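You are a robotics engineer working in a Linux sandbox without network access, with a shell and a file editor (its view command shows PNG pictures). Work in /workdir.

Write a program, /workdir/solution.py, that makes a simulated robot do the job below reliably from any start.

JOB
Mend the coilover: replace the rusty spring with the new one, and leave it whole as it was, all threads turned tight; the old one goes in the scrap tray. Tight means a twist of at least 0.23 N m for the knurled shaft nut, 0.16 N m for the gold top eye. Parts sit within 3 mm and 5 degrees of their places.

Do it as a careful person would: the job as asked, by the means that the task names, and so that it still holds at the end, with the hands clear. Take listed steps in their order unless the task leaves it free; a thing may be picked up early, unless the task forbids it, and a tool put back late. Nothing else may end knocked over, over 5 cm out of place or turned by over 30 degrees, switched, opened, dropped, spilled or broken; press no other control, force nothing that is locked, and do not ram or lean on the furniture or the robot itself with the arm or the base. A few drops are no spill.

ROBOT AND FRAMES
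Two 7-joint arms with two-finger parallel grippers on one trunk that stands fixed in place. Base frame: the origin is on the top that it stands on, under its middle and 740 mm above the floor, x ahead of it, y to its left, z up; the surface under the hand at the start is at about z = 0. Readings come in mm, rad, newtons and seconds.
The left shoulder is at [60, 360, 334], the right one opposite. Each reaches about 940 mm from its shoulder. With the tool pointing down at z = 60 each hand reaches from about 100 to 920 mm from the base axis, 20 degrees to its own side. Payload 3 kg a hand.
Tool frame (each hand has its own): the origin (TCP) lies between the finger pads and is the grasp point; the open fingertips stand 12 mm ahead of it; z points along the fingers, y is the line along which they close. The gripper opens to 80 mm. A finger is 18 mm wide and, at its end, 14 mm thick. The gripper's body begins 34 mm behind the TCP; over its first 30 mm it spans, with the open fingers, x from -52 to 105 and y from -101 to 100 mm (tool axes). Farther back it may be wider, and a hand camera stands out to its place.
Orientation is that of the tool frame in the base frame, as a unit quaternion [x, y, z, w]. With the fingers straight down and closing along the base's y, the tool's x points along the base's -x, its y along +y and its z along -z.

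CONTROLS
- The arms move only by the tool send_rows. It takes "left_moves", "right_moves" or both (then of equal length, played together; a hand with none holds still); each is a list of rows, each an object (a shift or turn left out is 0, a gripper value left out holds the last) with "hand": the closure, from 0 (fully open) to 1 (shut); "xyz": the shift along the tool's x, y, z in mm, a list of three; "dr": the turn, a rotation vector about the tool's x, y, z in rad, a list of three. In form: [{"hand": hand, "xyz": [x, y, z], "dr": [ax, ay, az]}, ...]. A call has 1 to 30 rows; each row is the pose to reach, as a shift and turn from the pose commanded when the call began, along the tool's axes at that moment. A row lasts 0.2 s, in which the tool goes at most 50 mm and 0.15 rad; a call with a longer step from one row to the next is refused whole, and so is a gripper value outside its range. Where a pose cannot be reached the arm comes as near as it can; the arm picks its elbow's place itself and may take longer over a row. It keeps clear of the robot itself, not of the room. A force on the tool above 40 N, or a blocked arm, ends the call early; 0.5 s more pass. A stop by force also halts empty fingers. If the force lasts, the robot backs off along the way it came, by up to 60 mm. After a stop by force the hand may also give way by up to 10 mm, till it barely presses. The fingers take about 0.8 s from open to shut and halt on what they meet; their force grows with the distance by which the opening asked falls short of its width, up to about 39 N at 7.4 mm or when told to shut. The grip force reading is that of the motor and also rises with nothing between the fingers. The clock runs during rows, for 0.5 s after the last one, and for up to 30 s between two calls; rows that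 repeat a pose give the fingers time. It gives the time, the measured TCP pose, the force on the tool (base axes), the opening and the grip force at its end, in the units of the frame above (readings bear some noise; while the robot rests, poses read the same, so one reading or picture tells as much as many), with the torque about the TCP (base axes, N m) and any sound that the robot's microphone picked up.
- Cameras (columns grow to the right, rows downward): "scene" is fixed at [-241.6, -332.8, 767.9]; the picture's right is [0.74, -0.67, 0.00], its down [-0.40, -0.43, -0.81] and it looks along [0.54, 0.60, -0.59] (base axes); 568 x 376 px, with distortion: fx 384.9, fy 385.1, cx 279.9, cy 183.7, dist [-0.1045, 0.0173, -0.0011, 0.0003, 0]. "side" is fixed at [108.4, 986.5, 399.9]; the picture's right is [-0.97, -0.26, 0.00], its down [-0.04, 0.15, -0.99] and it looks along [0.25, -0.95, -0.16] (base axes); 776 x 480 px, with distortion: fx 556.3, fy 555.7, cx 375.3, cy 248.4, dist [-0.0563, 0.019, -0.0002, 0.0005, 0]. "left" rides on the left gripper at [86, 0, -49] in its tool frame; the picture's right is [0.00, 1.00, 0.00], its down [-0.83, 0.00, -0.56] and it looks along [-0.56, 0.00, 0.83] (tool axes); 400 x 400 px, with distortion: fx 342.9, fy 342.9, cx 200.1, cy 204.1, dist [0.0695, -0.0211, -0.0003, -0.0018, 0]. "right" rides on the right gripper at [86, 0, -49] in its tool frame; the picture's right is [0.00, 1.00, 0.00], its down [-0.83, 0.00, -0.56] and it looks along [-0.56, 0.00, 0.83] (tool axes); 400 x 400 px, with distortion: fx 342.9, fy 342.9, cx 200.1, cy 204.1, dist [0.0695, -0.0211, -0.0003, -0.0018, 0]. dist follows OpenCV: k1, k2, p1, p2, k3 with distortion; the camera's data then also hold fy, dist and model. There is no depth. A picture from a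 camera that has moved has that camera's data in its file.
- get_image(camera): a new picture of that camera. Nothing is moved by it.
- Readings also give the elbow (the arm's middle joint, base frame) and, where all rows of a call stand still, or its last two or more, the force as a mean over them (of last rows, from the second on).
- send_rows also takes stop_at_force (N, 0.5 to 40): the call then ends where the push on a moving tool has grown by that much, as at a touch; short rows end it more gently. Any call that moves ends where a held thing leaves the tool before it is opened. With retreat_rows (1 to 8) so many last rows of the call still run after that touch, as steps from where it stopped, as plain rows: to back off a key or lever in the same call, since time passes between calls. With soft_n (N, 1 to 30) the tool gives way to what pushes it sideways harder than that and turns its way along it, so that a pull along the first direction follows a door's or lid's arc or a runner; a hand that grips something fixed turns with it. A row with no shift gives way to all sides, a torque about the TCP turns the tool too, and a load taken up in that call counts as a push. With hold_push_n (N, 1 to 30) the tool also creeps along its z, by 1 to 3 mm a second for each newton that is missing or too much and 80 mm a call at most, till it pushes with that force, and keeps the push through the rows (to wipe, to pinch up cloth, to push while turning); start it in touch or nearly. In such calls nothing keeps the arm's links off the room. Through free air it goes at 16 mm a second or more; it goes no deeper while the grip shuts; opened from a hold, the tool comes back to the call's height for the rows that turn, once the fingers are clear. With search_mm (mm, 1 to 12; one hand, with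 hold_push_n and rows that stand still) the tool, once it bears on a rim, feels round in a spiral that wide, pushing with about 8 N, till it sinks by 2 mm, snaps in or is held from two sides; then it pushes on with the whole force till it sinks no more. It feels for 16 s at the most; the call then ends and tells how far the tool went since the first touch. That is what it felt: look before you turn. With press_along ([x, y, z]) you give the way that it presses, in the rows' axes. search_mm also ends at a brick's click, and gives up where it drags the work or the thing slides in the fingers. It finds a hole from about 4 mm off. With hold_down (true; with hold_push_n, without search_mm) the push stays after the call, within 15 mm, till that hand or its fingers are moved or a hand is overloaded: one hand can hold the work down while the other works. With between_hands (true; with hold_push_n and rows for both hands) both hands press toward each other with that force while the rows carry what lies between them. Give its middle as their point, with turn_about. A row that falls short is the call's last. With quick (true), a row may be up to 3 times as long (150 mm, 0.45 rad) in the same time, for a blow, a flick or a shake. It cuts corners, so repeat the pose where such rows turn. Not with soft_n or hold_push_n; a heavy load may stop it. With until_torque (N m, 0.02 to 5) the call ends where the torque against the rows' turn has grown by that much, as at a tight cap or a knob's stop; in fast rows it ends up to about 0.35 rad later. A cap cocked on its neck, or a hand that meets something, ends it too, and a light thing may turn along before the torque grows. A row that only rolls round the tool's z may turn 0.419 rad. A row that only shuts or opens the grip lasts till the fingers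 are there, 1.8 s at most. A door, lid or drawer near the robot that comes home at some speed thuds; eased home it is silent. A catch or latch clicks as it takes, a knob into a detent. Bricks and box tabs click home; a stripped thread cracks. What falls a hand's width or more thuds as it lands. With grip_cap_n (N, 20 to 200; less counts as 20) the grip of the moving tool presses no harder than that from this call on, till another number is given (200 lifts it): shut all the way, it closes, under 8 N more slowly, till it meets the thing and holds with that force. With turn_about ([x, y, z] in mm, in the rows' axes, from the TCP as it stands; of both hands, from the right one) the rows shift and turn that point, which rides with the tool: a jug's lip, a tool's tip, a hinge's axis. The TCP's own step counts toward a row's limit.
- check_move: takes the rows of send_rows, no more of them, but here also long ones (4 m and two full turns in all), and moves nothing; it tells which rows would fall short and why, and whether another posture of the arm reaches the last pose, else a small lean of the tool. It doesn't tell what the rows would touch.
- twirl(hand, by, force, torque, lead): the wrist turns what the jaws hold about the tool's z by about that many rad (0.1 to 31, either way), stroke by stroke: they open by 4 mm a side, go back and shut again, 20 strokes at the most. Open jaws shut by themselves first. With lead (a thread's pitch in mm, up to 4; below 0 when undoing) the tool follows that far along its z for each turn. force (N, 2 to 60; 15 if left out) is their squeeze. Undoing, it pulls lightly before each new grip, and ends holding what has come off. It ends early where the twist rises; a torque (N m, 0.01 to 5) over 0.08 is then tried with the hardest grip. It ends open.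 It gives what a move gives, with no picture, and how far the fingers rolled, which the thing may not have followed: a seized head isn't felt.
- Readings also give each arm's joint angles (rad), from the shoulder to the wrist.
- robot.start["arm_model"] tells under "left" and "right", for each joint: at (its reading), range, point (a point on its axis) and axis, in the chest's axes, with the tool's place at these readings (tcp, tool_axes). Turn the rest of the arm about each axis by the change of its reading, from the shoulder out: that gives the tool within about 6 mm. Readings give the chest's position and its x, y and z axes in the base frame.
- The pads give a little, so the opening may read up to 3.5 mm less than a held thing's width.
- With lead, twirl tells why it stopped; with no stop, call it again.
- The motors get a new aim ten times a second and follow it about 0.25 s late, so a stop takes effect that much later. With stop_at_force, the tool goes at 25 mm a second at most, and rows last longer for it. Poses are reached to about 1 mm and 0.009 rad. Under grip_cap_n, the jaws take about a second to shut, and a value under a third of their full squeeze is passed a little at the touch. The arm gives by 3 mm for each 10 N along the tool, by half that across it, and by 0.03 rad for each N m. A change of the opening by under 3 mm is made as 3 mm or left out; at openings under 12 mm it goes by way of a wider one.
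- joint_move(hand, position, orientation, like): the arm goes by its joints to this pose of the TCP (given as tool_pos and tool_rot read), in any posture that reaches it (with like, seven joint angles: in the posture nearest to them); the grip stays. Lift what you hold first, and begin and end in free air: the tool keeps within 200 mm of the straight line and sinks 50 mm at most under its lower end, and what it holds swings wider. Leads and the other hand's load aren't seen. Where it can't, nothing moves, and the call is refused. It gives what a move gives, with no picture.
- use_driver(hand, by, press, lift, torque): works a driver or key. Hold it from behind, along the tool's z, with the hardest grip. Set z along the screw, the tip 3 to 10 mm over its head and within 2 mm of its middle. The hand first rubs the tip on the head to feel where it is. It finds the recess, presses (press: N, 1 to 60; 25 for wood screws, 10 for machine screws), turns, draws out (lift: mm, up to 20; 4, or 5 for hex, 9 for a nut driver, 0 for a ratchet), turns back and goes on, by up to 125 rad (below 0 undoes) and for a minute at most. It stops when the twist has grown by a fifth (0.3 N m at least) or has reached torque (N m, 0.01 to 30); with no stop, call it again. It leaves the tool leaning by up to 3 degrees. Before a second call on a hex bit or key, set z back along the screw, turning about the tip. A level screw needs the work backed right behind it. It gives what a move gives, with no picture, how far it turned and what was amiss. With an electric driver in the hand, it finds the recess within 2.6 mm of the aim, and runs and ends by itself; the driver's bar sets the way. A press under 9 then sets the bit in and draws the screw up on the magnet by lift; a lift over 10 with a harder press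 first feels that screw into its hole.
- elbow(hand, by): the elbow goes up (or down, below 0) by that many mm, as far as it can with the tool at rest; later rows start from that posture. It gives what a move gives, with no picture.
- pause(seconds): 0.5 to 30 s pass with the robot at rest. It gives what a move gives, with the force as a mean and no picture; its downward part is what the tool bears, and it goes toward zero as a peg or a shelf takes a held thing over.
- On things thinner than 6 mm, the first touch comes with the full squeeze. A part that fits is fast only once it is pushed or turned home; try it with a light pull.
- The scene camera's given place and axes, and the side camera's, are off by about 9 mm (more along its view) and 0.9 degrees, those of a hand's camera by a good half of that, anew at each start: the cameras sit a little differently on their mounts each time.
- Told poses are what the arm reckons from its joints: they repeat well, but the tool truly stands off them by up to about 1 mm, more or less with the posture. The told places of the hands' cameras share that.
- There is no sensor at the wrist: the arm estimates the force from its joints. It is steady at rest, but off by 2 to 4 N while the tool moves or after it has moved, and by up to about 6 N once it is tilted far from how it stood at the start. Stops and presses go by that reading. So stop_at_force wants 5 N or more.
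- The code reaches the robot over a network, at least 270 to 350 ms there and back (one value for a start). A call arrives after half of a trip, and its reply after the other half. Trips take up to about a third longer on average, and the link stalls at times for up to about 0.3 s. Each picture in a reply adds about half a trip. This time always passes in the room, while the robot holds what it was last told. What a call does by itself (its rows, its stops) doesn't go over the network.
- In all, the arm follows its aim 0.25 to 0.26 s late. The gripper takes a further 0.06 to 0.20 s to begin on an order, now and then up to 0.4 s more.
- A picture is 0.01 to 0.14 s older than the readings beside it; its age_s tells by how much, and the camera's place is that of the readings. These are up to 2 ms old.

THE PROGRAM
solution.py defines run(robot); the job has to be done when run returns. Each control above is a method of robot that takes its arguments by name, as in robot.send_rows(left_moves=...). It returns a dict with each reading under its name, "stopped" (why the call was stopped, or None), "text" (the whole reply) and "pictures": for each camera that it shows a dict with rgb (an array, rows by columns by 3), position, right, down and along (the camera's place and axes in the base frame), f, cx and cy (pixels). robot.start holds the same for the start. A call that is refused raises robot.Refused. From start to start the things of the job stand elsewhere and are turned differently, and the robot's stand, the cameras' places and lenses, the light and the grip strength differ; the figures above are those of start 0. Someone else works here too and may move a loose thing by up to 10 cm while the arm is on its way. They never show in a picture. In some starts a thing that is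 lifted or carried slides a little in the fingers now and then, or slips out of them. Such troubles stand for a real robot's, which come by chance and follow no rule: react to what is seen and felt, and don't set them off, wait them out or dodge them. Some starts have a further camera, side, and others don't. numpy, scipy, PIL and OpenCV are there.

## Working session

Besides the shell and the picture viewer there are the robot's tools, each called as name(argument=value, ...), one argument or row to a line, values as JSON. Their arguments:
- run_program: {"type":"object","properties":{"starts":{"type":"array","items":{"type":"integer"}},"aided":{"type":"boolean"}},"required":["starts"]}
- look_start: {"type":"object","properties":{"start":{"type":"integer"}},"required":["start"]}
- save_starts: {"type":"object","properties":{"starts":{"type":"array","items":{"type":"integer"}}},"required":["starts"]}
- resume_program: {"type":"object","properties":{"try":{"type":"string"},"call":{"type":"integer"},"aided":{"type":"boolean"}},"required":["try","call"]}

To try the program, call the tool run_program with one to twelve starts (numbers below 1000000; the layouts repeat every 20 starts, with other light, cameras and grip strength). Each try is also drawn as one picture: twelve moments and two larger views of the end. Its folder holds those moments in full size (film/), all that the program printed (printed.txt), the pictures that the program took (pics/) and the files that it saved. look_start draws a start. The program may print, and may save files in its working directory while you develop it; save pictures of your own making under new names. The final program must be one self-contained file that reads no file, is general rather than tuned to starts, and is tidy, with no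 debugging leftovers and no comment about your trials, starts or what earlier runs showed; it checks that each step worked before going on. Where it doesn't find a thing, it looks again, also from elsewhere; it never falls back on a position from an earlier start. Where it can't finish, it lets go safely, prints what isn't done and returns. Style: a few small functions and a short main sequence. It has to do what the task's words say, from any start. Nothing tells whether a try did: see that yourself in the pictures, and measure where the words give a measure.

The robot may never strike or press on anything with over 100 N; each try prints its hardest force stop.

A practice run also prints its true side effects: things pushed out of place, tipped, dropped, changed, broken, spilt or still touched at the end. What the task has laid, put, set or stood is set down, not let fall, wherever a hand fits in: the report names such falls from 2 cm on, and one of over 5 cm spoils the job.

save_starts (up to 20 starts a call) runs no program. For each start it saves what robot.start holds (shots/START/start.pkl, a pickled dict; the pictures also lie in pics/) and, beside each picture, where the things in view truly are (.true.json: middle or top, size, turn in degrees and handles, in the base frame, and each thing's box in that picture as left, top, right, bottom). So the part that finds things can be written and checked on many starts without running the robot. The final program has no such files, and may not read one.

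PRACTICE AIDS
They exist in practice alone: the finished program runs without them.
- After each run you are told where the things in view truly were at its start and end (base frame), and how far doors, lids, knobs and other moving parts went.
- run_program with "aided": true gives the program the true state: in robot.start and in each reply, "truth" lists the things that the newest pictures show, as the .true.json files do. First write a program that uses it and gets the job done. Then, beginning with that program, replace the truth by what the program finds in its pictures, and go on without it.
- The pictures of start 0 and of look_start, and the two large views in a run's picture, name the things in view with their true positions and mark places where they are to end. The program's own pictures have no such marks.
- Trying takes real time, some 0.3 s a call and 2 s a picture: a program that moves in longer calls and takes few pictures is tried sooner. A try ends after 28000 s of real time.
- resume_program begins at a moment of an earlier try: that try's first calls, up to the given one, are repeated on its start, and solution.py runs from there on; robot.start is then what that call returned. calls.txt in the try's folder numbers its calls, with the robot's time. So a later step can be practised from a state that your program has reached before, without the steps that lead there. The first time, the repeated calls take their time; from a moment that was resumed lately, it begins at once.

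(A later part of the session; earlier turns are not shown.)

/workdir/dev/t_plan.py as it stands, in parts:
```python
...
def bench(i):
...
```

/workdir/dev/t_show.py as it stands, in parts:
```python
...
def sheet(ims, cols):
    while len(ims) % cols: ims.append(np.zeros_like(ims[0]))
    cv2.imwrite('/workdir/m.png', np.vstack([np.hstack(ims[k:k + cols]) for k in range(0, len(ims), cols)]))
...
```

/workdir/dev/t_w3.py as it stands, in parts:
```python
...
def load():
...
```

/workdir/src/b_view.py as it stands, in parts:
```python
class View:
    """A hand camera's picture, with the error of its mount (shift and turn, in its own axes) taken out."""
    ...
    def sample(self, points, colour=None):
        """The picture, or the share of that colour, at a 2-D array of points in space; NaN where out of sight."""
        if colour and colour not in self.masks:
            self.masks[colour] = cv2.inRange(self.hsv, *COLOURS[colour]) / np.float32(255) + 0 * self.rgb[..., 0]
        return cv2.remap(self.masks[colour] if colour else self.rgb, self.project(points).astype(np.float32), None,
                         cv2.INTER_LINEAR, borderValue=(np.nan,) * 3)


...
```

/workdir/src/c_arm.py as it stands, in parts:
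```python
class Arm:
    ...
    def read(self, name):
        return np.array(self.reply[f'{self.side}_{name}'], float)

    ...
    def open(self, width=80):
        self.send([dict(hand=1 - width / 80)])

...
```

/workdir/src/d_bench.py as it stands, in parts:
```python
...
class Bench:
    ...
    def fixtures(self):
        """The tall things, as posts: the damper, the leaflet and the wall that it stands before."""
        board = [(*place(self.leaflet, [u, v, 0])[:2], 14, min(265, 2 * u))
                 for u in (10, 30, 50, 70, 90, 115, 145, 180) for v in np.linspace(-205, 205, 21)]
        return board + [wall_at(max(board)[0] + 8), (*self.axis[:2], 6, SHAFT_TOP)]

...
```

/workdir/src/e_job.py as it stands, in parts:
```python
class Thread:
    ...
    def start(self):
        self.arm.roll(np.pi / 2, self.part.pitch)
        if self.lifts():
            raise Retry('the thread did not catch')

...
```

run_program(
  starts=[300,301,302,303,304,305,306,307,308,309,310,311],
  aided=false,
)

```text
start 300: the program ran to its end; ended at 1976 s after 923 calls; force stops 1, the hardest at 40 N; side effects: none; picture: runs/045_start300/film.png
truly, at the start (base frame, mm): new spring middle [198.0, 177.0, 13.0], turned 117.0 degrees; red spring coupler middle [318.0, 170.0, 80.0], turned -90.0 degrees; yellow main spring middle [318.0, 170.0, 124.0], turned -90.0 degrees; white spring seat middle [318.0, 170.0, 166.0], turned -90.0 degrees; bronze thrust washer middle [318.0, 170.0, 176.0], turned -90.0 degrees; black top perch middle [318.0, 170.0, 186.0], turned -90.0 degrees; knurled shaft nut middle [318.0, 170.0, 197.0], turned -90.0 degrees; gold top eye middle [318.0, 170.0, 223.0], turned -90.0 degrees; rusty spring middle [318.0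, 170.0, 63.0], turned -90.0 degrees; scrap top [322.0, -40.0, 4.0], turned -92.0 degrees
truly, at the end (base frame, mm): new spring middle [318.0, 170.0, 63.0], turned 90.0 degrees; red spring coupler middle [318.0, 170.0, 80.0], turned -97.0 degrees; yellow main spring middle [318.0, 170.0, 124.0], turned -93.0 degrees; white spring seat middle [318.0, 170.0, 166.0], turned -81.0 degrees; bronze thrust washer middle [318.0, 170.0, 176.0], turned -93.0 degrees; black top perch middle [318.0, 170.0, 186.0], turned -94.0 degrees; knurled shaft nut middle [318.0, 170.0, 197.0], turned -106.0 degrees; gold top eye middle [318.0, 170.0, 223.0], turned -92.0 degrees; rusty spring middle [326.0, -38.0, 17.0], turned -114.0 degrees; scrap top [322.0, -40.0, 4.0], turned -92.0 degrees; leaflet middle [598.0, 228.0, 133.0], turned -93.0 degrees; scrap tray middle [322.0, -40.0, 14.0], turned -92.0 degrees
new spring: it slipped out of the fingers
new spring: it slipped out of the fingers
red spring coupler: the arm did not get there
The coilover is mended.

start 301: the program ran to its end; ended at 1573 s after 798 calls; force stops 0; side effects: none; picture: runs/045_start301/film.png
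truly, at the start (base frame, mm): new spring middle [133.0, 41.0, 13.0], turned -10.0 degrees; red spring coupler middle [268.0, 70.0, 80.0], turned -90.0 degrees; yellow main spring middle [268.0, 70.0, 124.0], turned -90.0 degrees; white spring seat middle [268.0, 70.0, 166.0], turned -90.0 degrees; bronze thrust washer middle [268.0, 70.0, 176.0], turned -90.0 degrees; black top perch middle [268.0, 70.0, 186.0], turned -90.0 degrees; knurled shaft nut middle [268.0, 70.0, 197.0], turned -90.0 degrees; gold top eye middle [268.0, 70.0, 223.0], turned -90.0 degrees; rusty spring middle [268.0, 70.0, 63.0], turned -90.0 degrees; scrap top [289.0, -202.0, 4.0], turned -112.0 degrees
truly, at the end (base frame, mm): new spring middle [268.0, 70.0, 63.0], turned 54.0 degrees; red spring coupler middle [268.0, 70.0, 80.0], turned -89.0 degrees; yellow main spring middle [267.0, 70.0, 124.0], turned -90.0 degrees; white spring seat middle [268.0, 70.0, 166.0], turned -106.0 degrees; bronze thrust washer middle [268.0, 70.0, 176.0], turned -92.0 degrees; black top perch middle [268.0, 70.0, 186.0], turned -93.0 degrees; knurled shaft nut middle [268.0, 70.0, 197.0], turned -95.0 degrees; gold top eye middle [268.0, 70.0, 223.0], turned -91.0 degrees; rusty spring middle [293.0, -200.0, 17.0], turned -150.0 degrees; scrap top [289.0, -202.0, 4.0], turned -112.0 degrees; leaflet middle [510.0, 125.0, 133.0], turned -80.0 degrees
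rusty spring: it slipped out of the fingers
The coilover is mended.

start 302: the program ran to its end; ended at 1346 s after 643 calls; force stops 0; side effects: none; picture: runs/045_start302/film.png
truly, at the start (base frame, mm): new spring middle [406.0, 276.0, 13.0], turned 46.0 degrees; red spring coupler middle [368.0, -30.0, 80.0], turned -90.0 degrees; yellow main spring middle [368.0, -30.0, 124.0], turned -90.0 degrees; white spring seat middle [368.0, -30.0, 166.0], turned -90.0 degrees; bronze thrust washer middle [368.0, -30.0, 176.0], turned -90.0 degrees; black top perch middle [368.0, -30.0, 186.0], turned -90.0 degrees; knurled shaft nut middle [368.0, -30.0, 197.0], turned -90.0 degrees; gold top eye middle [368.0, -30.0, 223.0], turned -90.0 degrees; rusty spring middle [368.0, -30.0, 63.0], turned -90.0 degrees; scrap top [388.0, -234.0, 4.0], turned -95.0 degrees; leaflet middle [624.0, 108.0, 133.0], turned -85.0 degrees
truly, at the end (base frame, mm): new spring middle [368.0, -29.0, 63.0], turned 19.0 degrees; red spring coupler middle [368.0, -30.0, 80.0], turned -92.0 degrees; yellow main spring middle [751.0, -110.0, 26.0], turned 124.0 degrees; white spring seat middle [280.0, 200.0, 6.0], turned -75.0 degrees; bronze thrust washer middle [221.0, 121.0, 4.0], turned -80.0 degrees; black top perch middle [361.0, 158.0, 6.0], turned -90.0 degrees; knurled shaft nut middle [280.0, 79.0, 5.0], turned -75.0 degrees; gold top eye middle [259.0, -41.0, 20.0], turned -180.0 degrees; rusty spring middle [391.0, -235.0, 17.0], turned -120.0 degrees; scrap top [388.0, -234.0, 4.0], turned -95.0 degrees; leaflet middle [627.0, 144.0, 133.0], turned -85.0 degrees; scrap tray middle [388.0, -234.0, 14.0], turned -95.0 degrees
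new spring: it slipped out of the fingers
yellow main spring: it slipped out of the fingers
Not done: the yellow main spring cannot be found.

start 303: the program ran to its end; ended at 1771 s after 828 calls; force stops 1, the hardest at 40 N; side effects: none; picture: runs/045_start303/film.png
truly, at the start (base frame, mm): new spring middle [220.0, 307.0, 13.0], turned 61.0 degrees; red spring coupler middle [268.0, 170.0, 80.0], turned -90.0 degrees; yellow main spring middle [268.0, 170.0, 124.0], turned -90.0 degrees; white spring seat middle [268.0, 170.0, 166.0], turned -90.0 degrees; bronze thrust washer middle [268.0, 170.0, 176.0], turned -90.0 degrees; black top perch middle [268.0, 170.0, 186.0], turned -90.0 degrees; knurled shaft nut middle [268.0, 170.0, 197.0], turned -90.0 degrees; gold top eye middle [268.0, 170.0, 223.0], turned -90.0 degrees; rusty spring middle [268.0, 170.0, 63.0], turned -90.0 degrees; scrap top [457.0, -21.0, 4.0], turned -118.0 degrees; scrap tray middle [457.0, -21.0, 14.0], turned -118.0 degrees
truly, at the end (base frame, mm): new spring middle [268.0, 170.0, 63.0], turned -115.0 degrees; red spring coupler middle [268.0, 170.0, 80.0], turned -91.0 degrees; yellow main spring middle [268.0, 171.0, 124.0], turned -91.0 degrees; white spring seat middle [268.0, 170.0, 166.0], turned -92.0 degrees; bronze thrust washer middle [268.0, 170.0, 176.0], turned -93.0 degrees; black top perch middle [269.0, 170.0, 186.0], turned -78.0 degrees; knurled shaft nut middle [268.0, 170.0, 197.0], turned -96.0 degrees; gold top eye middle [268.0, 170.0, 223.0], turned 89.0 degrees; rusty spring middle [462.0, -19.0, 17.0], turned -60.0 degrees; scrap top [457.0, -21.0, 4.0], turned -118.0 degrees
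gold top eye: the fingers did not get it squarely
The coilover is mended.

start 304: the program ran to its end; ended at 1587 s after 794 calls; force stops 0; side effects: none; picture: runs/045_start304/film.png
truly, at the start (base frame, mm): new spring middle [360.0, 290.0, 13.0], turned -143.0 degrees; red spring coupler middle [368.0, 70.0, 80.0], turned -90.0 degrees; yellow main spring middle [368.0, 70.0, 124.0], turned -90.0 degrees; white spring seat middle [368.0, 70.0, 166.0], turned -90.0 degrees; bronze thrust washer middle [368.0, 70.0, 176.0], turned -90.0 degrees; black top perch middle [368.0, 70.0, 186.0], turned -90.0 degrees; knurled shaft nut middle [368.0, 70.0, 197.0], turned -90.0 degrees; gold top eye middle [368.0, 70.0, 223.0], turned -90.0 degrees; rusty spring middle [368.0, 70.0, 63.0], turned -90.0 degrees; leaflet middle [575.0, 350.0, 133.0], turned -103.0 degrees
truly, at the end (base frame, mm): new spring middle [368.0, 71.0, 63.0], turned -141.0 degrees; red spring coupler middle [368.0, 70.0, 80.0], turned -90.0 degrees; yellow main spring middle [368.0, 70.0, 124.0], turned -92.0 degrees; white spring seat middle [368.0, 70.0, 166.0], turned -92.0 degrees; bronze thrust washer middle [368.0, 70.0, 176.0], turned -78.0 degrees; black top perch middle [369.0, 70.0, 186.0], turned -49.0 degrees; knurled shaft nut middle [368.0, 70.0, 197.0], turned -107.0 degrees; gold top eye middle [368.0, 70.0, 223.0], turned -91.0 degrees; rusty spring middle [473.0, -256.0, 17.0], turned -120.0 degrees
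The coilover is mended.

start 305: the program ran to its end; ended at 2005 s after 988 calls; force stops 1, the hardest at 40 N; side effects: none; picture: runs/045_start305/film.png
truly, at the start (base frame, mm): new spring middle [329.0, 255.0, 13.0], turned -34.0 degrees; red spring coupler middle [368.0, 120.0, 80.0], turned -90.0 degrees; yellow main spring middle [368.0, 120.0, 124.0], turned -90.0 degrees; white spring seat middle [368.0, 120.0, 166.0], turned -90.0 degrees; bronze thrust washer middle [368.0, 120.0, 176.0], turned -90.0 degrees; black top perch middle [368.0, 120.0, 186.0], turned -90.0 degrees; knurled shaft nut middle [368.0, 120.0, 197.0], turned -90.0 degrees; gold top eye middle [368.0, 120.0, 223.0], turned -90.0 degrees; rusty spring middle [368.0, 120.0, 63.0], turned -90.0 degrees; scrap top [438.0, -118.0, 4.0], turned -54.0 degrees; leaflet middle [546.0, 400.0, 133.0], turned -90.0 degrees; scrap tray middle [438.0, -118.0, 14.0], turned -54.0 degrees
truly, at the end (base frame, mm): new spring middle [368.0, 119.0, 63.0], turned -33.0 degrees; red spring coupler middle [368.0, 119.0, 80.0], turned -90.0 degrees; yellow main spring middle [368.0, 120.0, 124.0], turned -90.0 degrees; white spring seat middle [368.0, 120.0, 166.0], turned -77.0 degrees; bronze thrust washer middle [368.0, 120.0, 176.0], turned -92.0 degrees; black top perch middle [368.0, 120.0, 186.0], turned -64.0 degrees; knurled shaft nut middle [368.0, 120.0, 197.0], turned -96.0 degrees; gold top eye middle [368.0, 120.0, 223.0], turned 90.0 degrees; rusty spring middle [445.0, -118.0, 17.0], turned 180.0 degrees; scrap top [438.0, -118.0, 4.0], turned -54.0 degrees; leaflet middle [546.0, 400.0, 133.0], turned -90.0 degrees; scrap tray middle [438.0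, -118.0, 14.0], turned -54.0 degrees
new spring: the arm did not get there
black top perch: the fingers did not get it squarely
gold top eye: it does not come tight
gold top eye: the thread did not catch
The coilover is mended.

start 306: the program ran to its end; ended at 1669 s after 825 calls; force stops 1, the hardest at 40 N; side effects: none; picture: runs/045_start306/film.png
truly, at the start (base frame, mm): new spring middle [293.0, 332.0, 13.0], turned -109.0 degrees; red spring coupler middle [318.0, 170.0, 80.0], turned -90.0 degrees; yellow main spring middle [318.0, 170.0, 124.0], turned -90.0 degrees; white spring seat middle [318.0, 170.0, 166.0], turned -90.0 degrees; bronze thrust washer middle [318.0, 170.0, 176.0], turned -90.0 degrees; black top perch middle [318.0, 170.0, 186.0], turned -90.0 degrees; knurled shaft nut middle [318.0, 170.0, 197.0], turned -90.0 degrees; gold top eye middle [318.0, 170.0, 223.0], turned -90.0 degrees; rusty spring middle [318.0, 170.0, 63.0], turned -90.0 degrees; scrap top [271.0, -97.0, 4.0], turned -82.0 degrees
truly, at the end (base frame, mm): new spring middle [317.0, 170.0, 63.0], turned 101.0 degrees; red spring coupler middle [318.0, 170.0, 80.0], turned -91.0 degrees; yellow main spring middle [318.0, 171.0, 124.0], turned -90.0 degrees; white spring seat middle [318.0, 170.0, 166.0], turned -91.0 degrees; bronze thrust washer middle [318.0, 170.0, 176.0], turned -94.0 degrees; black top perch middle [318.0, 170.0, 186.0], turned -93.0 degrees; knurled shaft nut middle [318.0, 170.0, 197.0], turned -97.0 degrees; gold top eye middle [318.0, 170.0, 223.0], turned -90.0 degrees; rusty spring middle [271.0, -94.0, 17.0], turned -135.0 degrees; scrap top [271.0, -97.0, 4.0], turned -82.0 degrees;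 leaflet middle [570.0, 284.0, 133.0], turned -95.0 degrees
new spring: the arm did not get there
gold top eye: the thread did not catch
The coilover is mended.

start 307: the program ran to its end; ended at 1611 s after 779 calls; force stops 0; side effects: none; picture: runs/045_start307/film.png
truly, at the start (base frame, mm): new spring middle [320.0, 423.0, 13.0], turned 24.0 degrees; red spring coupler middle [368.0, 220.0, 80.0], turned -90.0 degrees; yellow main spring middle [368.0, 220.0, 124.0], turned -90.0 degrees; white spring seat middle [368.0, 220.0, 166.0], turned -90.0 degrees; bronze thrust washer middle [368.0, 220.0, 176.0], turned -90.0 degrees; black top perch middle [368.0, 220.0, 186.0], turned -90.0 degrees; knurled shaft nut middle [368.0, 220.0, 197.0], turned -90.0 degrees; gold top eye middle [368.0, 220.0, 223.0], turned -90.0 degrees; rusty spring middle [368.0, 220.0, 63.0], turned -90.0 degrees; scrap top [429.0, -75.0, 4.0], turned -118.0 degrees
truly, at the end (base frame, mm): new spring middle [368.0, 220.0, 63.0], turned 145.0 degrees; red spring coupler middle [367.0, 220.0, 80.0], turned -89.0 degrees; yellow main spring middle [367.0, 220.0, 124.0], turned -91.0 degrees; white spring seat middle [368.0, 220.0, 166.0], turned -92.0 degrees; bronze thrust washer middle [368.0, 220.0, 176.0], turned -92.0 degrees; black top perch middle [368.0, 220.0, 186.0], turned -108.0 degrees; knurled shaft nut middle [368.0, 220.0, 197.0], turned -113.0 degrees; gold top eye middle [368.0, 220.0, 223.0], turned -91.0 degrees; rusty spring middle [432.0, -72.0, 17.0], turned -75.0 degrees; leaflet middle [573.0, 277.0, 133.0], turned -76.0 degrees
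new spring: the arm did not get there
The coilover is mended.

start 308: the program ran to its end; ended at 1949 s after 941 calls; force stops 0; side effects: none; picture: runs/045_start308/film.png
truly, at the start (base frame, mm): new spring middle [284.0, 224.0, 13.0], turned 17.0 degrees; red spring coupler middle [318.0, 120.0, 80.0], turned -90.0 degrees; yellow main spring middle [318.0, 120.0, 124.0], turned -90.0 degrees; white spring seat middle [318.0, 120.0, 166.0], turned -90.0 degrees; bronze thrust washer middle [318.0, 120.0, 176.0], turned -90.0 degrees; black top perch middle [318.0, 120.0, 186.0], turned -90.0 degrees; knurled shaft nut middle [318.0, 120.0, 197.0], turned -90.0 degrees; gold top eye middle [318.0, 120.0, 223.0], turned -90.0 degrees; rusty spring middle [318.0, 120.0, 63.0], turned -90.0 degrees; scrap top [514.0, -128.0, 4.0], turned -92.0 degrees; leaflet middle [507.0, 319.0, 133.0], turned -98.0 degrees
truly, at the end (base frame, mm): new spring middle [318.0, 119.0, 63.0], turned 124.0 degrees; red spring coupler middle [318.0, 120.0, 80.0], turned -104.0 degrees; yellow main spring middle [317.0, 119.0, 124.0], turned -87.0 degrees; white spring seat middle [318.0, 120.0, 166.0], turned -71.0 degrees; bronze thrust washer middle [318.0, 120.0, 176.0], turned -79.0 degrees; black top perch middle [318.0, 119.0, 186.0], turned -80.0 degrees; knurled shaft nut middle [318.0, 120.0, 197.0], turned -75.0 degrees; gold top eye middle [318.0, 120.0, 223.0], turned -92.0 degrees; rusty spring middle [518.0, -131.0, 17.0], turned -150.0 degrees; scrap top [514.0, -128.0, 4.0], turned -92.0 degrees; leaflet middle [507.0, 319.0, 133.0], turned -98.0 degrees
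knurled shaft nut: it slipped out of the fingers
knurled shaft nut: something is in the way of the fingers
gold top eye: the thread did not catch
The coilover is mended.

start 309: the program ran to its end; ended at 1589 s after 788 calls; force stops 0; side effects: none; picture: runs/045_start309/film.png
truly, at the start (base frame, mm): new spring middle [228.0, 49.0, 13.0], turned -161.0 degrees; red spring coupler middle [318.0, 70.0, 80.0], turned -90.0 degrees; yellow main spring middle [318.0, 70.0, 124.0], turned -90.0 degrees; white spring seat middle [318.0, 70.0, 166.0], turned -90.0 degrees; black top perch middle [318.0, 70.0, 186.0], turned -90.0 degrees; knurled shaft nut middle [318.0, 70.0, 197.0], turned -90.0 degrees; gold top eye middle [318.0, 70.0, 223.0], turned -90.0 degrees; rusty spring middle [318.0, 70.0, 63.0], turned -90.0 degrees; scrap top [349.0, -222.0, 4.0], turned -51.0 degrees; leaflet middle [544.0, 363.0, 133.0], turned -83.0 degrees
truly, at the end (base frame, mm): new spring middle [318.0, 70.0, 63.0], turned -92.0 degrees; red spring coupler middle [319.0, 70.0, 80.0], turned -92.0 degrees; yellow main spring middle [319.0, 71.0, 124.0], turned -90.0 degrees; white spring seat middle [318.0, 70.0, 166.0], turned -106.0 degrees; black top perch middle [318.0, 70.0, 186.0], turned -93.0 degrees; knurled shaft nut middle [318.0, 70.0, 197.0], turned -98.0 degrees; gold top eye middle [318.0, 70.0, 223.0], turned -91.0 degrees; rusty spring middle [355.0, -224.0, 17.0], turned 75.0 degrees; scrap top [349.0, -222.0, 4.0], turned -51.0 degrees
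The coilover is mended.

start 310: the program ran to its end; ended at 1759 s after 872 calls; force stops 0; side effects: none; picture: runs/045_start310/film.png
truly, at the start (base frame, mm): new spring middle [161.0, 217.0, 13.0], turned -167.0 degrees; red spring coupler middle [268.0, 120.0, 80.0], turned -90.0 degrees; yellow main spring middle [268.0, 120.0, 124.0], turned -90.0 degrees; white spring seat middle [268.0, 120.0, 166.0], turned -90.0 degrees; bronze thrust washer middle [268.0, 120.0, 176.0], turned -90.0 degrees; black top perch middle [268.0, 120.0, 186.0], turned -90.0 degrees; knurled shaft nut middle [268.0, 120.0, 197.0], turned -90.0 degrees; gold top eye middle [268.0, 120.0, 223.0], turned -90.0 degrees; rusty spring middle [268.0, 120.0, 63.0], turned -90.0 degrees; scrap top [251.0, -237.0, 4.0], turned -104.0 degrees; leaflet middle [537.0, 322.0, 133.0], turned -86.0 degrees
truly, at the end (base frame, mm): new spring middle [268.0, 120.0, 63.0], turned 177.0 degrees; red spring coupler middle [268.0, 120.0, 80.0], turned -91.0 degrees; yellow main spring middle [269.0, 120.0, 124.0], turned -91.0 degrees; white spring seat middle [268.0, 120.0, 166.0], turned -166.0 degrees; bronze thrust washer middle [268.0, 120.0, 176.0], turned -87.0 degrees; black top perch middle [268.0, 120.0, 186.0], turned -77.0 degrees; knurled shaft nut middle [268.0, 120.0, 197.0], turned -85.0 degrees; gold top eye middle [268.0, 120.0, 223.0], turned -91.0 degrees; rusty spring middle [256.0, -234.0, 17.0], turned -76.0 degrees; scrap top [251.0, -237.0, 4.0], turned -104.0 degrees; leaflet middle [537.0, 322.0, 133.0], turned -86.0 degrees
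black top perch: it slipped out of the fingers
white spring seat: it slipped out of the fingers
gold top eye: the thread did not catch
gold top eye: it slipped out of the fingers
The coilover is mended.

start 311: the program ran to its end; ended at 1542 s after 780 calls; force stops 1, the hardest at 40 N; side effects: none; picture: runs/045_start311/film.png
truly, at the start (base frame, mm): new spring middle [282.0, 338.0, 13.0], turned -160.0 degrees; red spring coupler middle [368.0, 120.0, 80.0], turned -90.0 degrees; yellow main spring middle [368.0, 120.0, 124.0], turned -90.0 degrees; white spring seat middle [368.0, 120.0, 166.0], turned -90.0 degrees; bronze thrust washer middle [368.0, 120.0, 176.0], turned -90.0 degrees; black top perch middle [368.0, 120.0, 186.0], turned -90.0 degrees; knurled shaft nut middle [368.0, 120.0, 197.0], turned -90.0 degrees; gold top eye middle [368.0, 120.0, 223.0], turned -90.0 degrees; rusty spring middle [368.0, 120.0, 63.0], turned -90.0 degrees; scrap top [363.0, -121.0, 4.0], turned -114.0 degrees
truly, at the end (base frame, mm): new spring middle [368.0, 120.0, 63.0], turned 19.0 degrees; red spring coupler middle [368.0, 120.0, 80.0], turned -89.0 degrees; yellow main spring middle [368.0, 120.0, 124.0], turned -90.0 degrees; white spring seat middle [368.0, 120.0, 166.0], turned -92.0 degrees; bronze thrust washer middle [368.0, 119.0, 176.0], turned -92.0 degrees; black top perch middle [368.0, 120.0, 186.0], turned -92.0 degrees; knurled shaft nut middle [368.0, 120.0, 197.0], turned -104.0 degrees; gold top eye middle [368.0, 120.0, 223.0], turned -91.0 degrees; rusty spring middle [368.0, -123.0, 17.0], turned -60.0 degrees; scrap top [363.0, -121.0, 4.0], turned -114.0 degrees; leaflet middle [554.0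, 213.0, 133.0], turned -81.0 degrees; scrap tray middle [363.0, -121.0, 14.0], turned -114.0 degrees
new spring: the arm did not get there
The coilover is mended.
```

View /workdir/runs/045_start302/film.png

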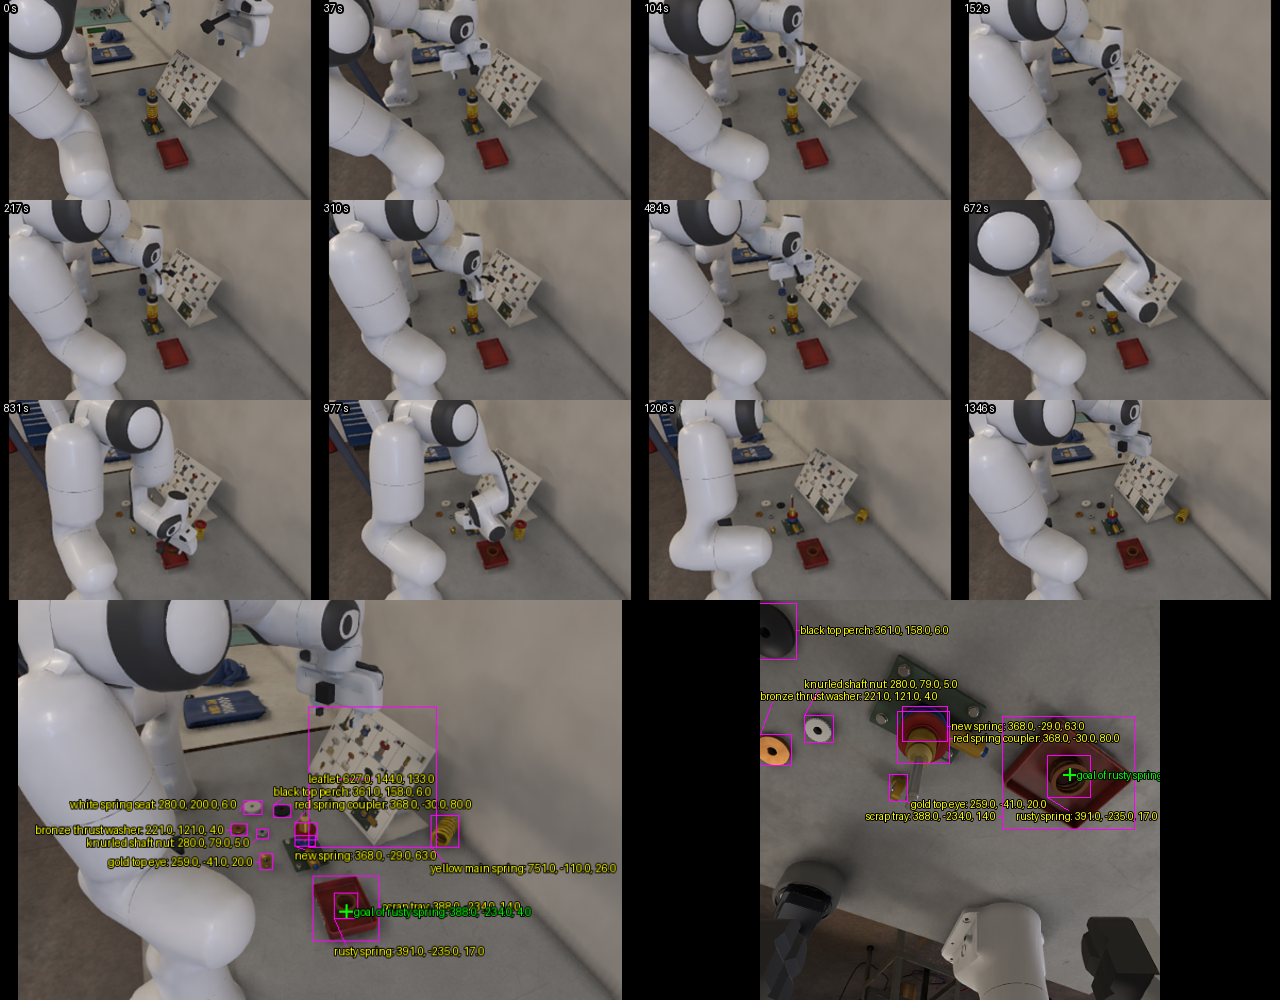

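```bash
cd /workdir && cp solution.py solution_v6.py && cp -r src src_v6; ls runs/045_start302/film runs/045_start302/pics | head -30; ls runs/045_start302/pics | wc -l; grep -n -i 'left the tool' runs/045_start302/calls.txt | cut -c1-250; tail -50 runs/045_start302/calls.txt | cut -c1-150
```

```text
runs/045_start302/film:
00_0s.png
01_37s.png
02_104s.png
03_152s.png
04_217s.png
05_310s.png
06_484s.png
07_672s.png
08_831s.png
09_977s.png
10_1206s.png
11_1346s.png

runs/045_start302/pics:
000_left.json
000_left.png
000_right.json
000_right.png
000_scene.json
000_scene.png
000_side.json
000_side.png
006_right.json
006_right.png
008_right.json
008_right.png
011_right.json
011_right.png
015_right.json
226
594 1234.5 s send_rows
595 1234.8 s get_image
596 1236.6 s send_rows
597 1241.9 s joint_move
598 1243.4 s send_rows
599 1243.7 s get_image
600 1247.9 s send_rows
601 1251.8 s joint_move
602 1253.1 s send_rows
603 1253.4 s get_image
604 1254.9 s send_rows
605 1258.9 s joint_move
606 1260.2 s send_rows
607 1260.5 s get_image
608 1264.3 s send_rows
609 1269.7 s joint_move
610 1271.1 s send_rows
611 1271.5 s get_image
612 1273.2 s send_rows
613 1278.5 s joint_move
614 1280.0 s send_rows
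615 1280.4 s get_image
616 1284.5 s send_rows
617 1290.0 s joint_move
618 1290.3 s get_image
619 1293.0 s send_rows
620 1293.3 s get_image
621 1296.0 s send_rows
622 1296.3 s get_image
623 1300.5 s send_rows
624 1303.1 s send_rows
625 1303.5 s get_image
626 1305.7 s send_rows
627 1310.9 s joint_move
628 1312.8 s send_rows
629 1313.1 s get_image
630 1317.4 s send_rows
631 1323.4 s joint_move
632 1324.7 s send_rows
633 1325.1 s get_image
634 1327.4 s send_rows
635 1327.7 s get_image
636 1332.8 s send_rows
637 1333.2 s get_image
638 1334.6 s send_rows
639 1338.6 s joint_move
640 1340.0 s send_rows
641 1340.3 s get_image
642 1343.8 s send_rows
643 1345.5 s send_rows
```

```bash
cd /workdir && python3 - <<'E'
import glob,re
for d in sorted(glob.glob('runs/04[0-4]_*')+glob.glob('runs/034_*')):
    try: L=open(d+'/log.txt',errors='ignore').read().split('\n')
    except: continue
    for i,l in enumerate(L):
        if 'STOP' in l and 'left the tool' in l:
            plan=[x for x in L[:i] if x.startswith('  plan')][-1]
            if ' main ' not in plan: continue
            look=[x for x in L[:i] if x.startswith('look')][-1]
            nxt=[x for x in L[i:] if 'RAISED' in x][0]
            later=[x for x in L[i:] if x.startswith('look main') and 'BAD' not in x and 'None' not in x][:1]
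            print(d[5:8],d[-3:],plan[7:].strip()[:70],'| from',re.search(r'\[.*?\]',look).group(0),'| slip',re.search(r'\[.*?\]',l).group(0),nxt.split()[0],'|',re.findall(r'\[\(.*\)\]',nxt), '|', later and later[0][10:70])
E
```

```text
034 207 main damper r90/72 > [370.  219.7  84. ] 90/72 | from [223.1 219.1  40. ] | slip [223.4 215.3 188.3] put | ['[([301.0, 282.0, 27.0], -38.0, 91)]'] | t867 r90/72 0.50 [303.1 282.3  25.7] tilt 90 err [ 1.1  1.3 
040 232 main tower () r90/72 > [480 -20   0] 90/72 | from [316.6  17.6 124. ] | slip [476.9 -23.4 297.6] put | ['[([645.0, -15.0, 47.0], -84.0, 29)]'] | []
041 235 main tower () r90/72 > [ 560 -140    0] 105/72 | from [317.8  69.3 124. ] | slip [ 560.4 -142.3  101.3] put | ['[([549.0, 49.0, 27.0], 17.0, 92)]'] | t934 r285/0 0.52 [548.7  49.   25.7] tilt 90 err [-0.3 -0.  
042 240 main tower () r90/72 > [460 -40   0] 120/72 | from [318.  169.9 124. ] | slip [319.  165.7 189.3] pick | ['[([318.0, 170.0, 124.0], -90.0, 0)]'] | t652 r90/72 0.66 [317.9 169.6 124. ] tilt 0 err [-0.1 -0.4  
042 240 main tower () r90/72 > [460 -40   0] 120/72 | from [317.9 169.6 124. ] | slip [317.6 166.7 209.2] pick | ['[([319.0, 169.0, 124.0], -91.0, 0)]'] | t673 r90/72 0.63 [318.5 169.  124. ] tilt 0 err [-0.5 -0.   
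042 240 main tower () r90/72 > [460 -40   0] 120/72 | from [318.5 169.  124. ] | slip [317.3 165.2 204.7] pick | ['[([317.0, 170.0, 124.0], -90.0, 0)]'] | t696 r90/72 0.65 [317.1 169.5 124. ] tilt 0 err [ 0.1 -0.5  
042 244 main tower () r90/72 > [220 100   0] 90/72 | from [367.4  67.9 124. ] | slip [220.6  97.2 100. ] put | ['[([293.0, 164.0, 27.0], -60.0, 90)]'] | t1184 r165/0 0.66 [273.6 128.1  25.7] tilt 90 err [-0.4  0.1
042 245 main tower () r90/72 > [220 120   0] 90/72 | from [366.9 118.9 124. ] | slip [367.  115.8 229.2] pick | ['[([367.0, 120.0, 124.0], -89.0, 0)]'] | t716 r90/72 0.70 [366.2 119.1 124. ] tilt 0 err [-0.8 -0.9  
042 250 main tower () r90/72 > [420  60   0] 90/72 | from [266.8 117.8 124. ] | slip [267.6 113.2 215.8] pick | ['[([269.0, 120.0, 124.0], -92.0, 0)]'] | t655 r90/72 0.69 [267.6 117.7 124. ] tilt 0 err [-1.4 -2.3  
043 262 main tower () r90/72 > [ 560 -180    0] 105/72 | from [367.7 -32.4 124. ] | slip [368.1 -36.7 204.4] pick | ['[([369.0, -30.0, 124.0], -91.0, 0)]'] | t682 r90/72 0.70 [368.5 -31.9 124. ] tilt 0 err [-0.5 -1.9  
043 266 main damper () r90/72 > [317.2 166.3  84. ] 90/72 | from [180.8 164.6  40. ] | slip [181.7 160.9 297.7] put | [] | []
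044 285 main damper () r90/72 > [369.7 119.3  84. ] 90/72 | from [225.7 119.6  40. ] | slip [226.  115.4 197.1] put | ['[([284.0, 114.0, 29.0], -70.0, 85)]'] | t1108 r30/0 0.68 [ 500.4 -259.7   40. ] tilt 0 err [1.4 0.3 
044 286 main tower () r90/72 > [180 160   0] 90/72 | from [316.7 169.  124. ] | slip [180.5 155.  298.4] put | ['[([324.0, 447.0, 42.0], 57.0, 121)]'] | t769 r120/35 0.74 [313.1 418.3  40. ] tilt 0 err [-1.9  0.3 
044 286 main tower () r270/0 > [180. 160.   0.] 270/0 | from [ 419.1 -218.9   40. ] | slip [ 417.8 -218.6  222.6] put | ['[([527.0, -178.0, 26.0], 115.0, 90)]'] | t1015 r90/0 0.55 [ 543.7 -218.9   25.7] tilt 90 err [-1.3 -0
044 294 main tower () r105/72 > [ 540 -380    0] 60/72 | from [267.   19.2 124. ] | slip [268.   15.8 184.8] pick | ['[([268.0, 20.0, 124.0], -89.0, 0)]'] | t690 r105/72 0.70 [266.6  18.9 124. ] tilt 0 err [-1.4 -1.1 
044 294 main tower () r105/72 > [ 540 -380    0] 60/72 | from [266.6  18.9 124. ] | slip [267.5  15.4 242.8] pick | ['[([269.0, 19.0, 124.0], -81.0, 0)]'] | t714 r105/72 0.70 [267.5  18.1 124. ] tilt 0 err [-1.5 -0.9 
```

```bash
cd /workdir && python3 - <<'E'
import glob,re,collections
C=collections.Counter(); n=0
for d in sorted(glob.glob('runs/04[0-4]_*')+glob.glob('runs/034_*')):
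    try: L=open(d+'/log.txt',errors='ignore').read().split('\n')
    except: continue
    n+=1; k=0
    for i,l in enumerate(L):
        if 'STOP' in l and 'left the tool' in l:
            plan=[x for x in L[:i] if x.startswith('  plan')][-1]
            nxt=[x for x in L[i:] if 'RAISED' in x][0]
            z=float(re.search(r'\[(.*?)\]',l).group(1).split()[2])
            C[plan.split()[1]]+=1; k+=1
    C['runs with %d'%k]+=1
print(n,sorted(C.items()))
E
```

```text
60 [('eye', 4), ('main', 16), ('new', 3), ('nut', 3), ('perch', 4), ('runs with 0', 40), ('runs with 1', 10), ('runs with 2', 5), ('runs with 3', 3), ('runs with 5', 2), ('rusty', 4), ('seat', 1), ('washer', 4)]
```

```bash
cd /workdir && python3 - <<'E'
import glob,json,cv2,numpy as np
fs=sorted(glob.glob('runs/045_start302/pics/*_right.json'))
ims=[]
for f in fs:
    n=int(f.split('/')[-1][:3])
    if n<500: continue
    j=json.load(open(f)); 
    im=cv2.resize(cv2.imread(f[:-4]+'png'),(200,200),interpolation=cv2.INTER_AREA); p=j.get('position') or j
    cv2.putText(im,'%d %s'%(n,np.round(p).astype(int)),(2,12),0,.4,(0,255,255),1); ims.append(im)
print(len(ims))
while len(ims)%8: ims.append(0*ims[0])
cv2.imwrite('m.png',np.vstack([np.hstack(ims[k:k+8]) for k in range(0,len(ims),8)]))
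E
```

```text
52
```

View /workdir/m.png

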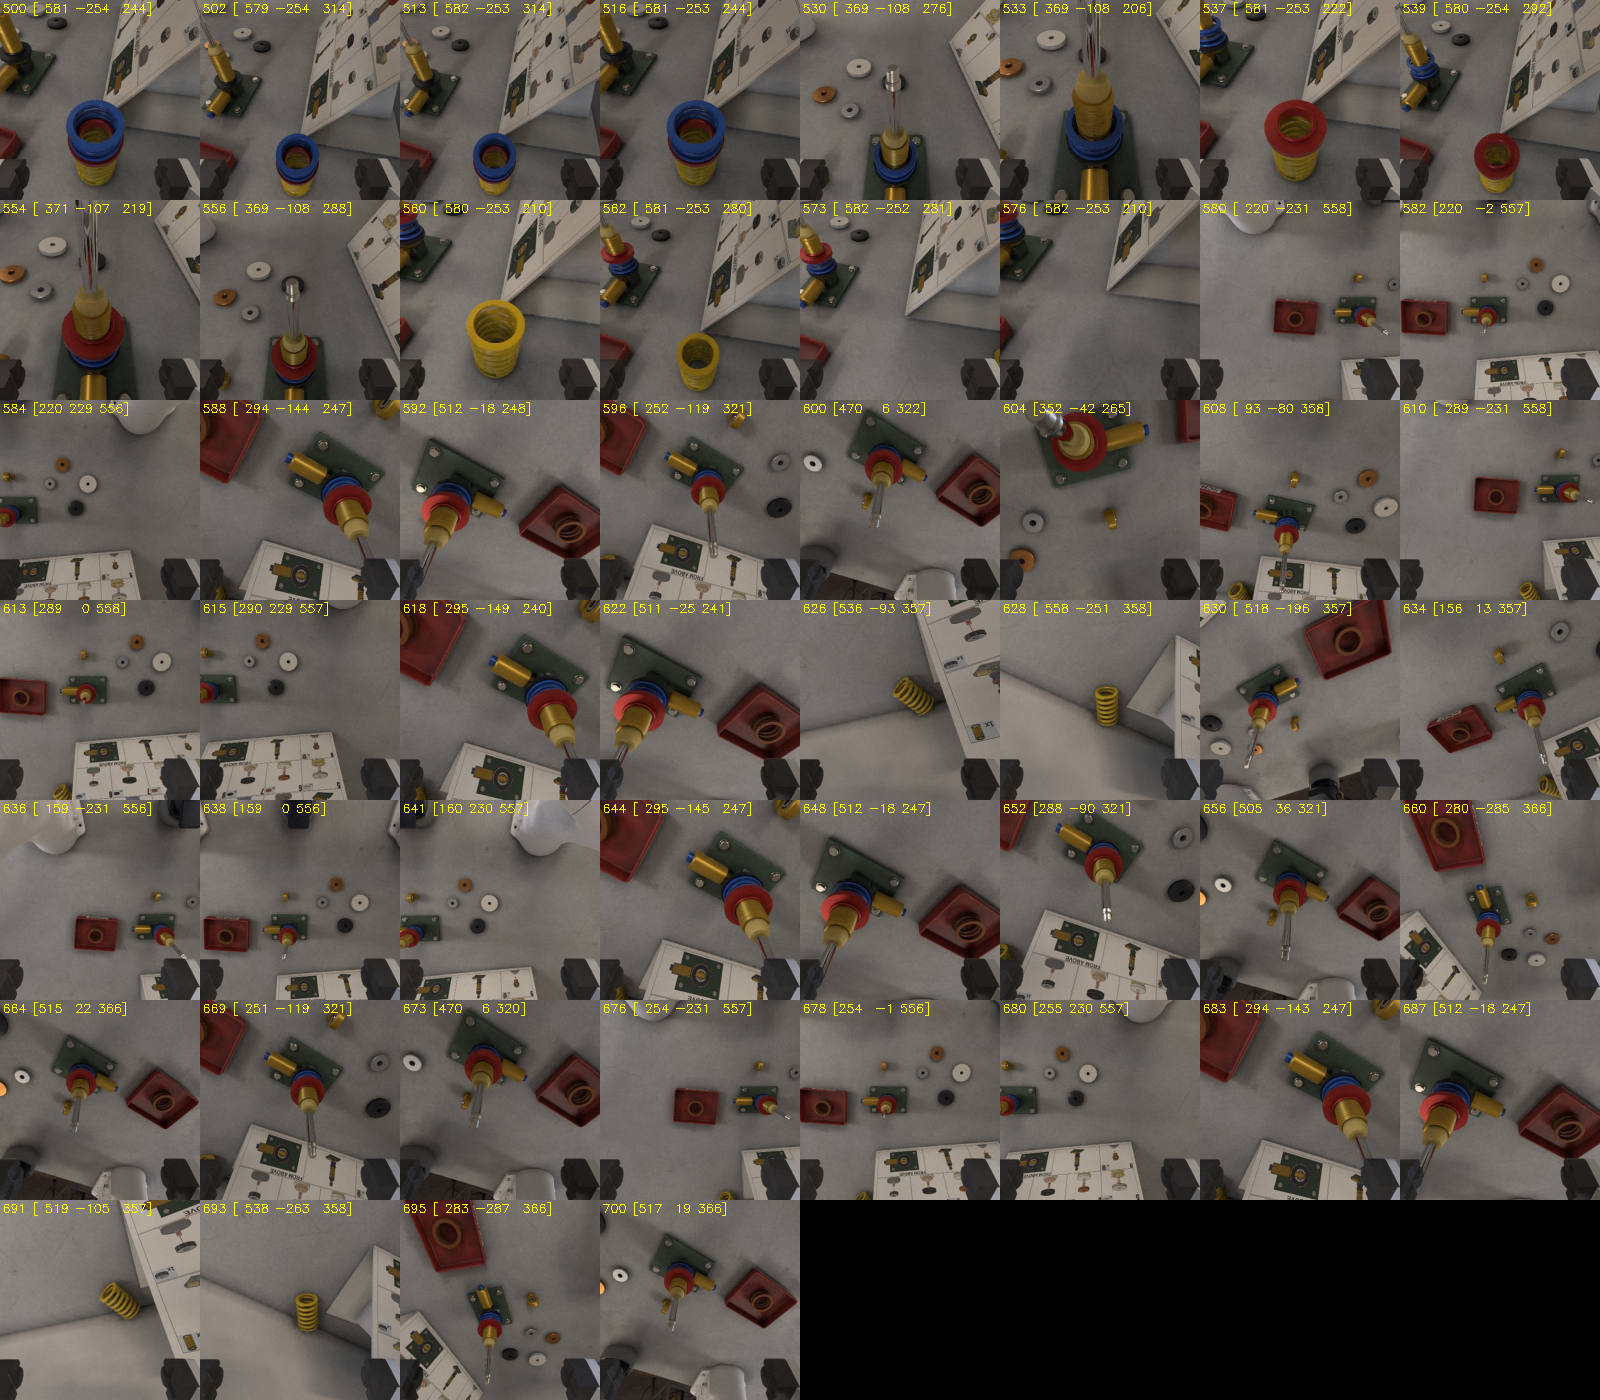

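```bash
cd /workdir/dev && cat > t_wall.py <<'E'
from t_plan import *
ims=[]
for i in range(20):
    s=pickle.load(open(f'/workdir/shots/{i}/start.pkl','rb')); b,R,L=bench(i)
    row=[]
    for side in ('right','left'):
        v=View(s['pictures'][side],np.zeros(6)); v.rgb=np.ascontiguousarray(v.picture['rgb'].astype(np.float32))
        y0=v.origin[1]
        xs,ys=np.arange(900,500,-2.),np.arange(y0+300,y0-300,-4.)
        P=np.stack(np.meshgrid(xs,ys,indexing='ij')+(np.zeros((len(xs),len(ys))),),-1)
        im=np.nan_to_num(v.sample(P)); im=np.clip(im*130/np.median(im[im>0]),0,255).astype(np.uint8)[...,::-1].copy()
        w=b.fixtures()[-2][0]-1e5; cv2.line(im,(0,int((900-w)/2)),(12,int((900-w)/2)),(0,0,255),1)
        for x in (600,700,800): cv2.line(im,(145,(900-x)//2),(150,(900-x)//2),(0,255,0),1)
        row.append(im)
    im=np.hstack(row[::-1]); cv2.putText(im,'%d w%d'%(i,w),(2,12),0,.45,(0,255,255),1); ims.append(im)
sheet(ims,5)
E
OMP_NUM_THREADS=1 python3 t_wall.py
```

```text
(no output)
```

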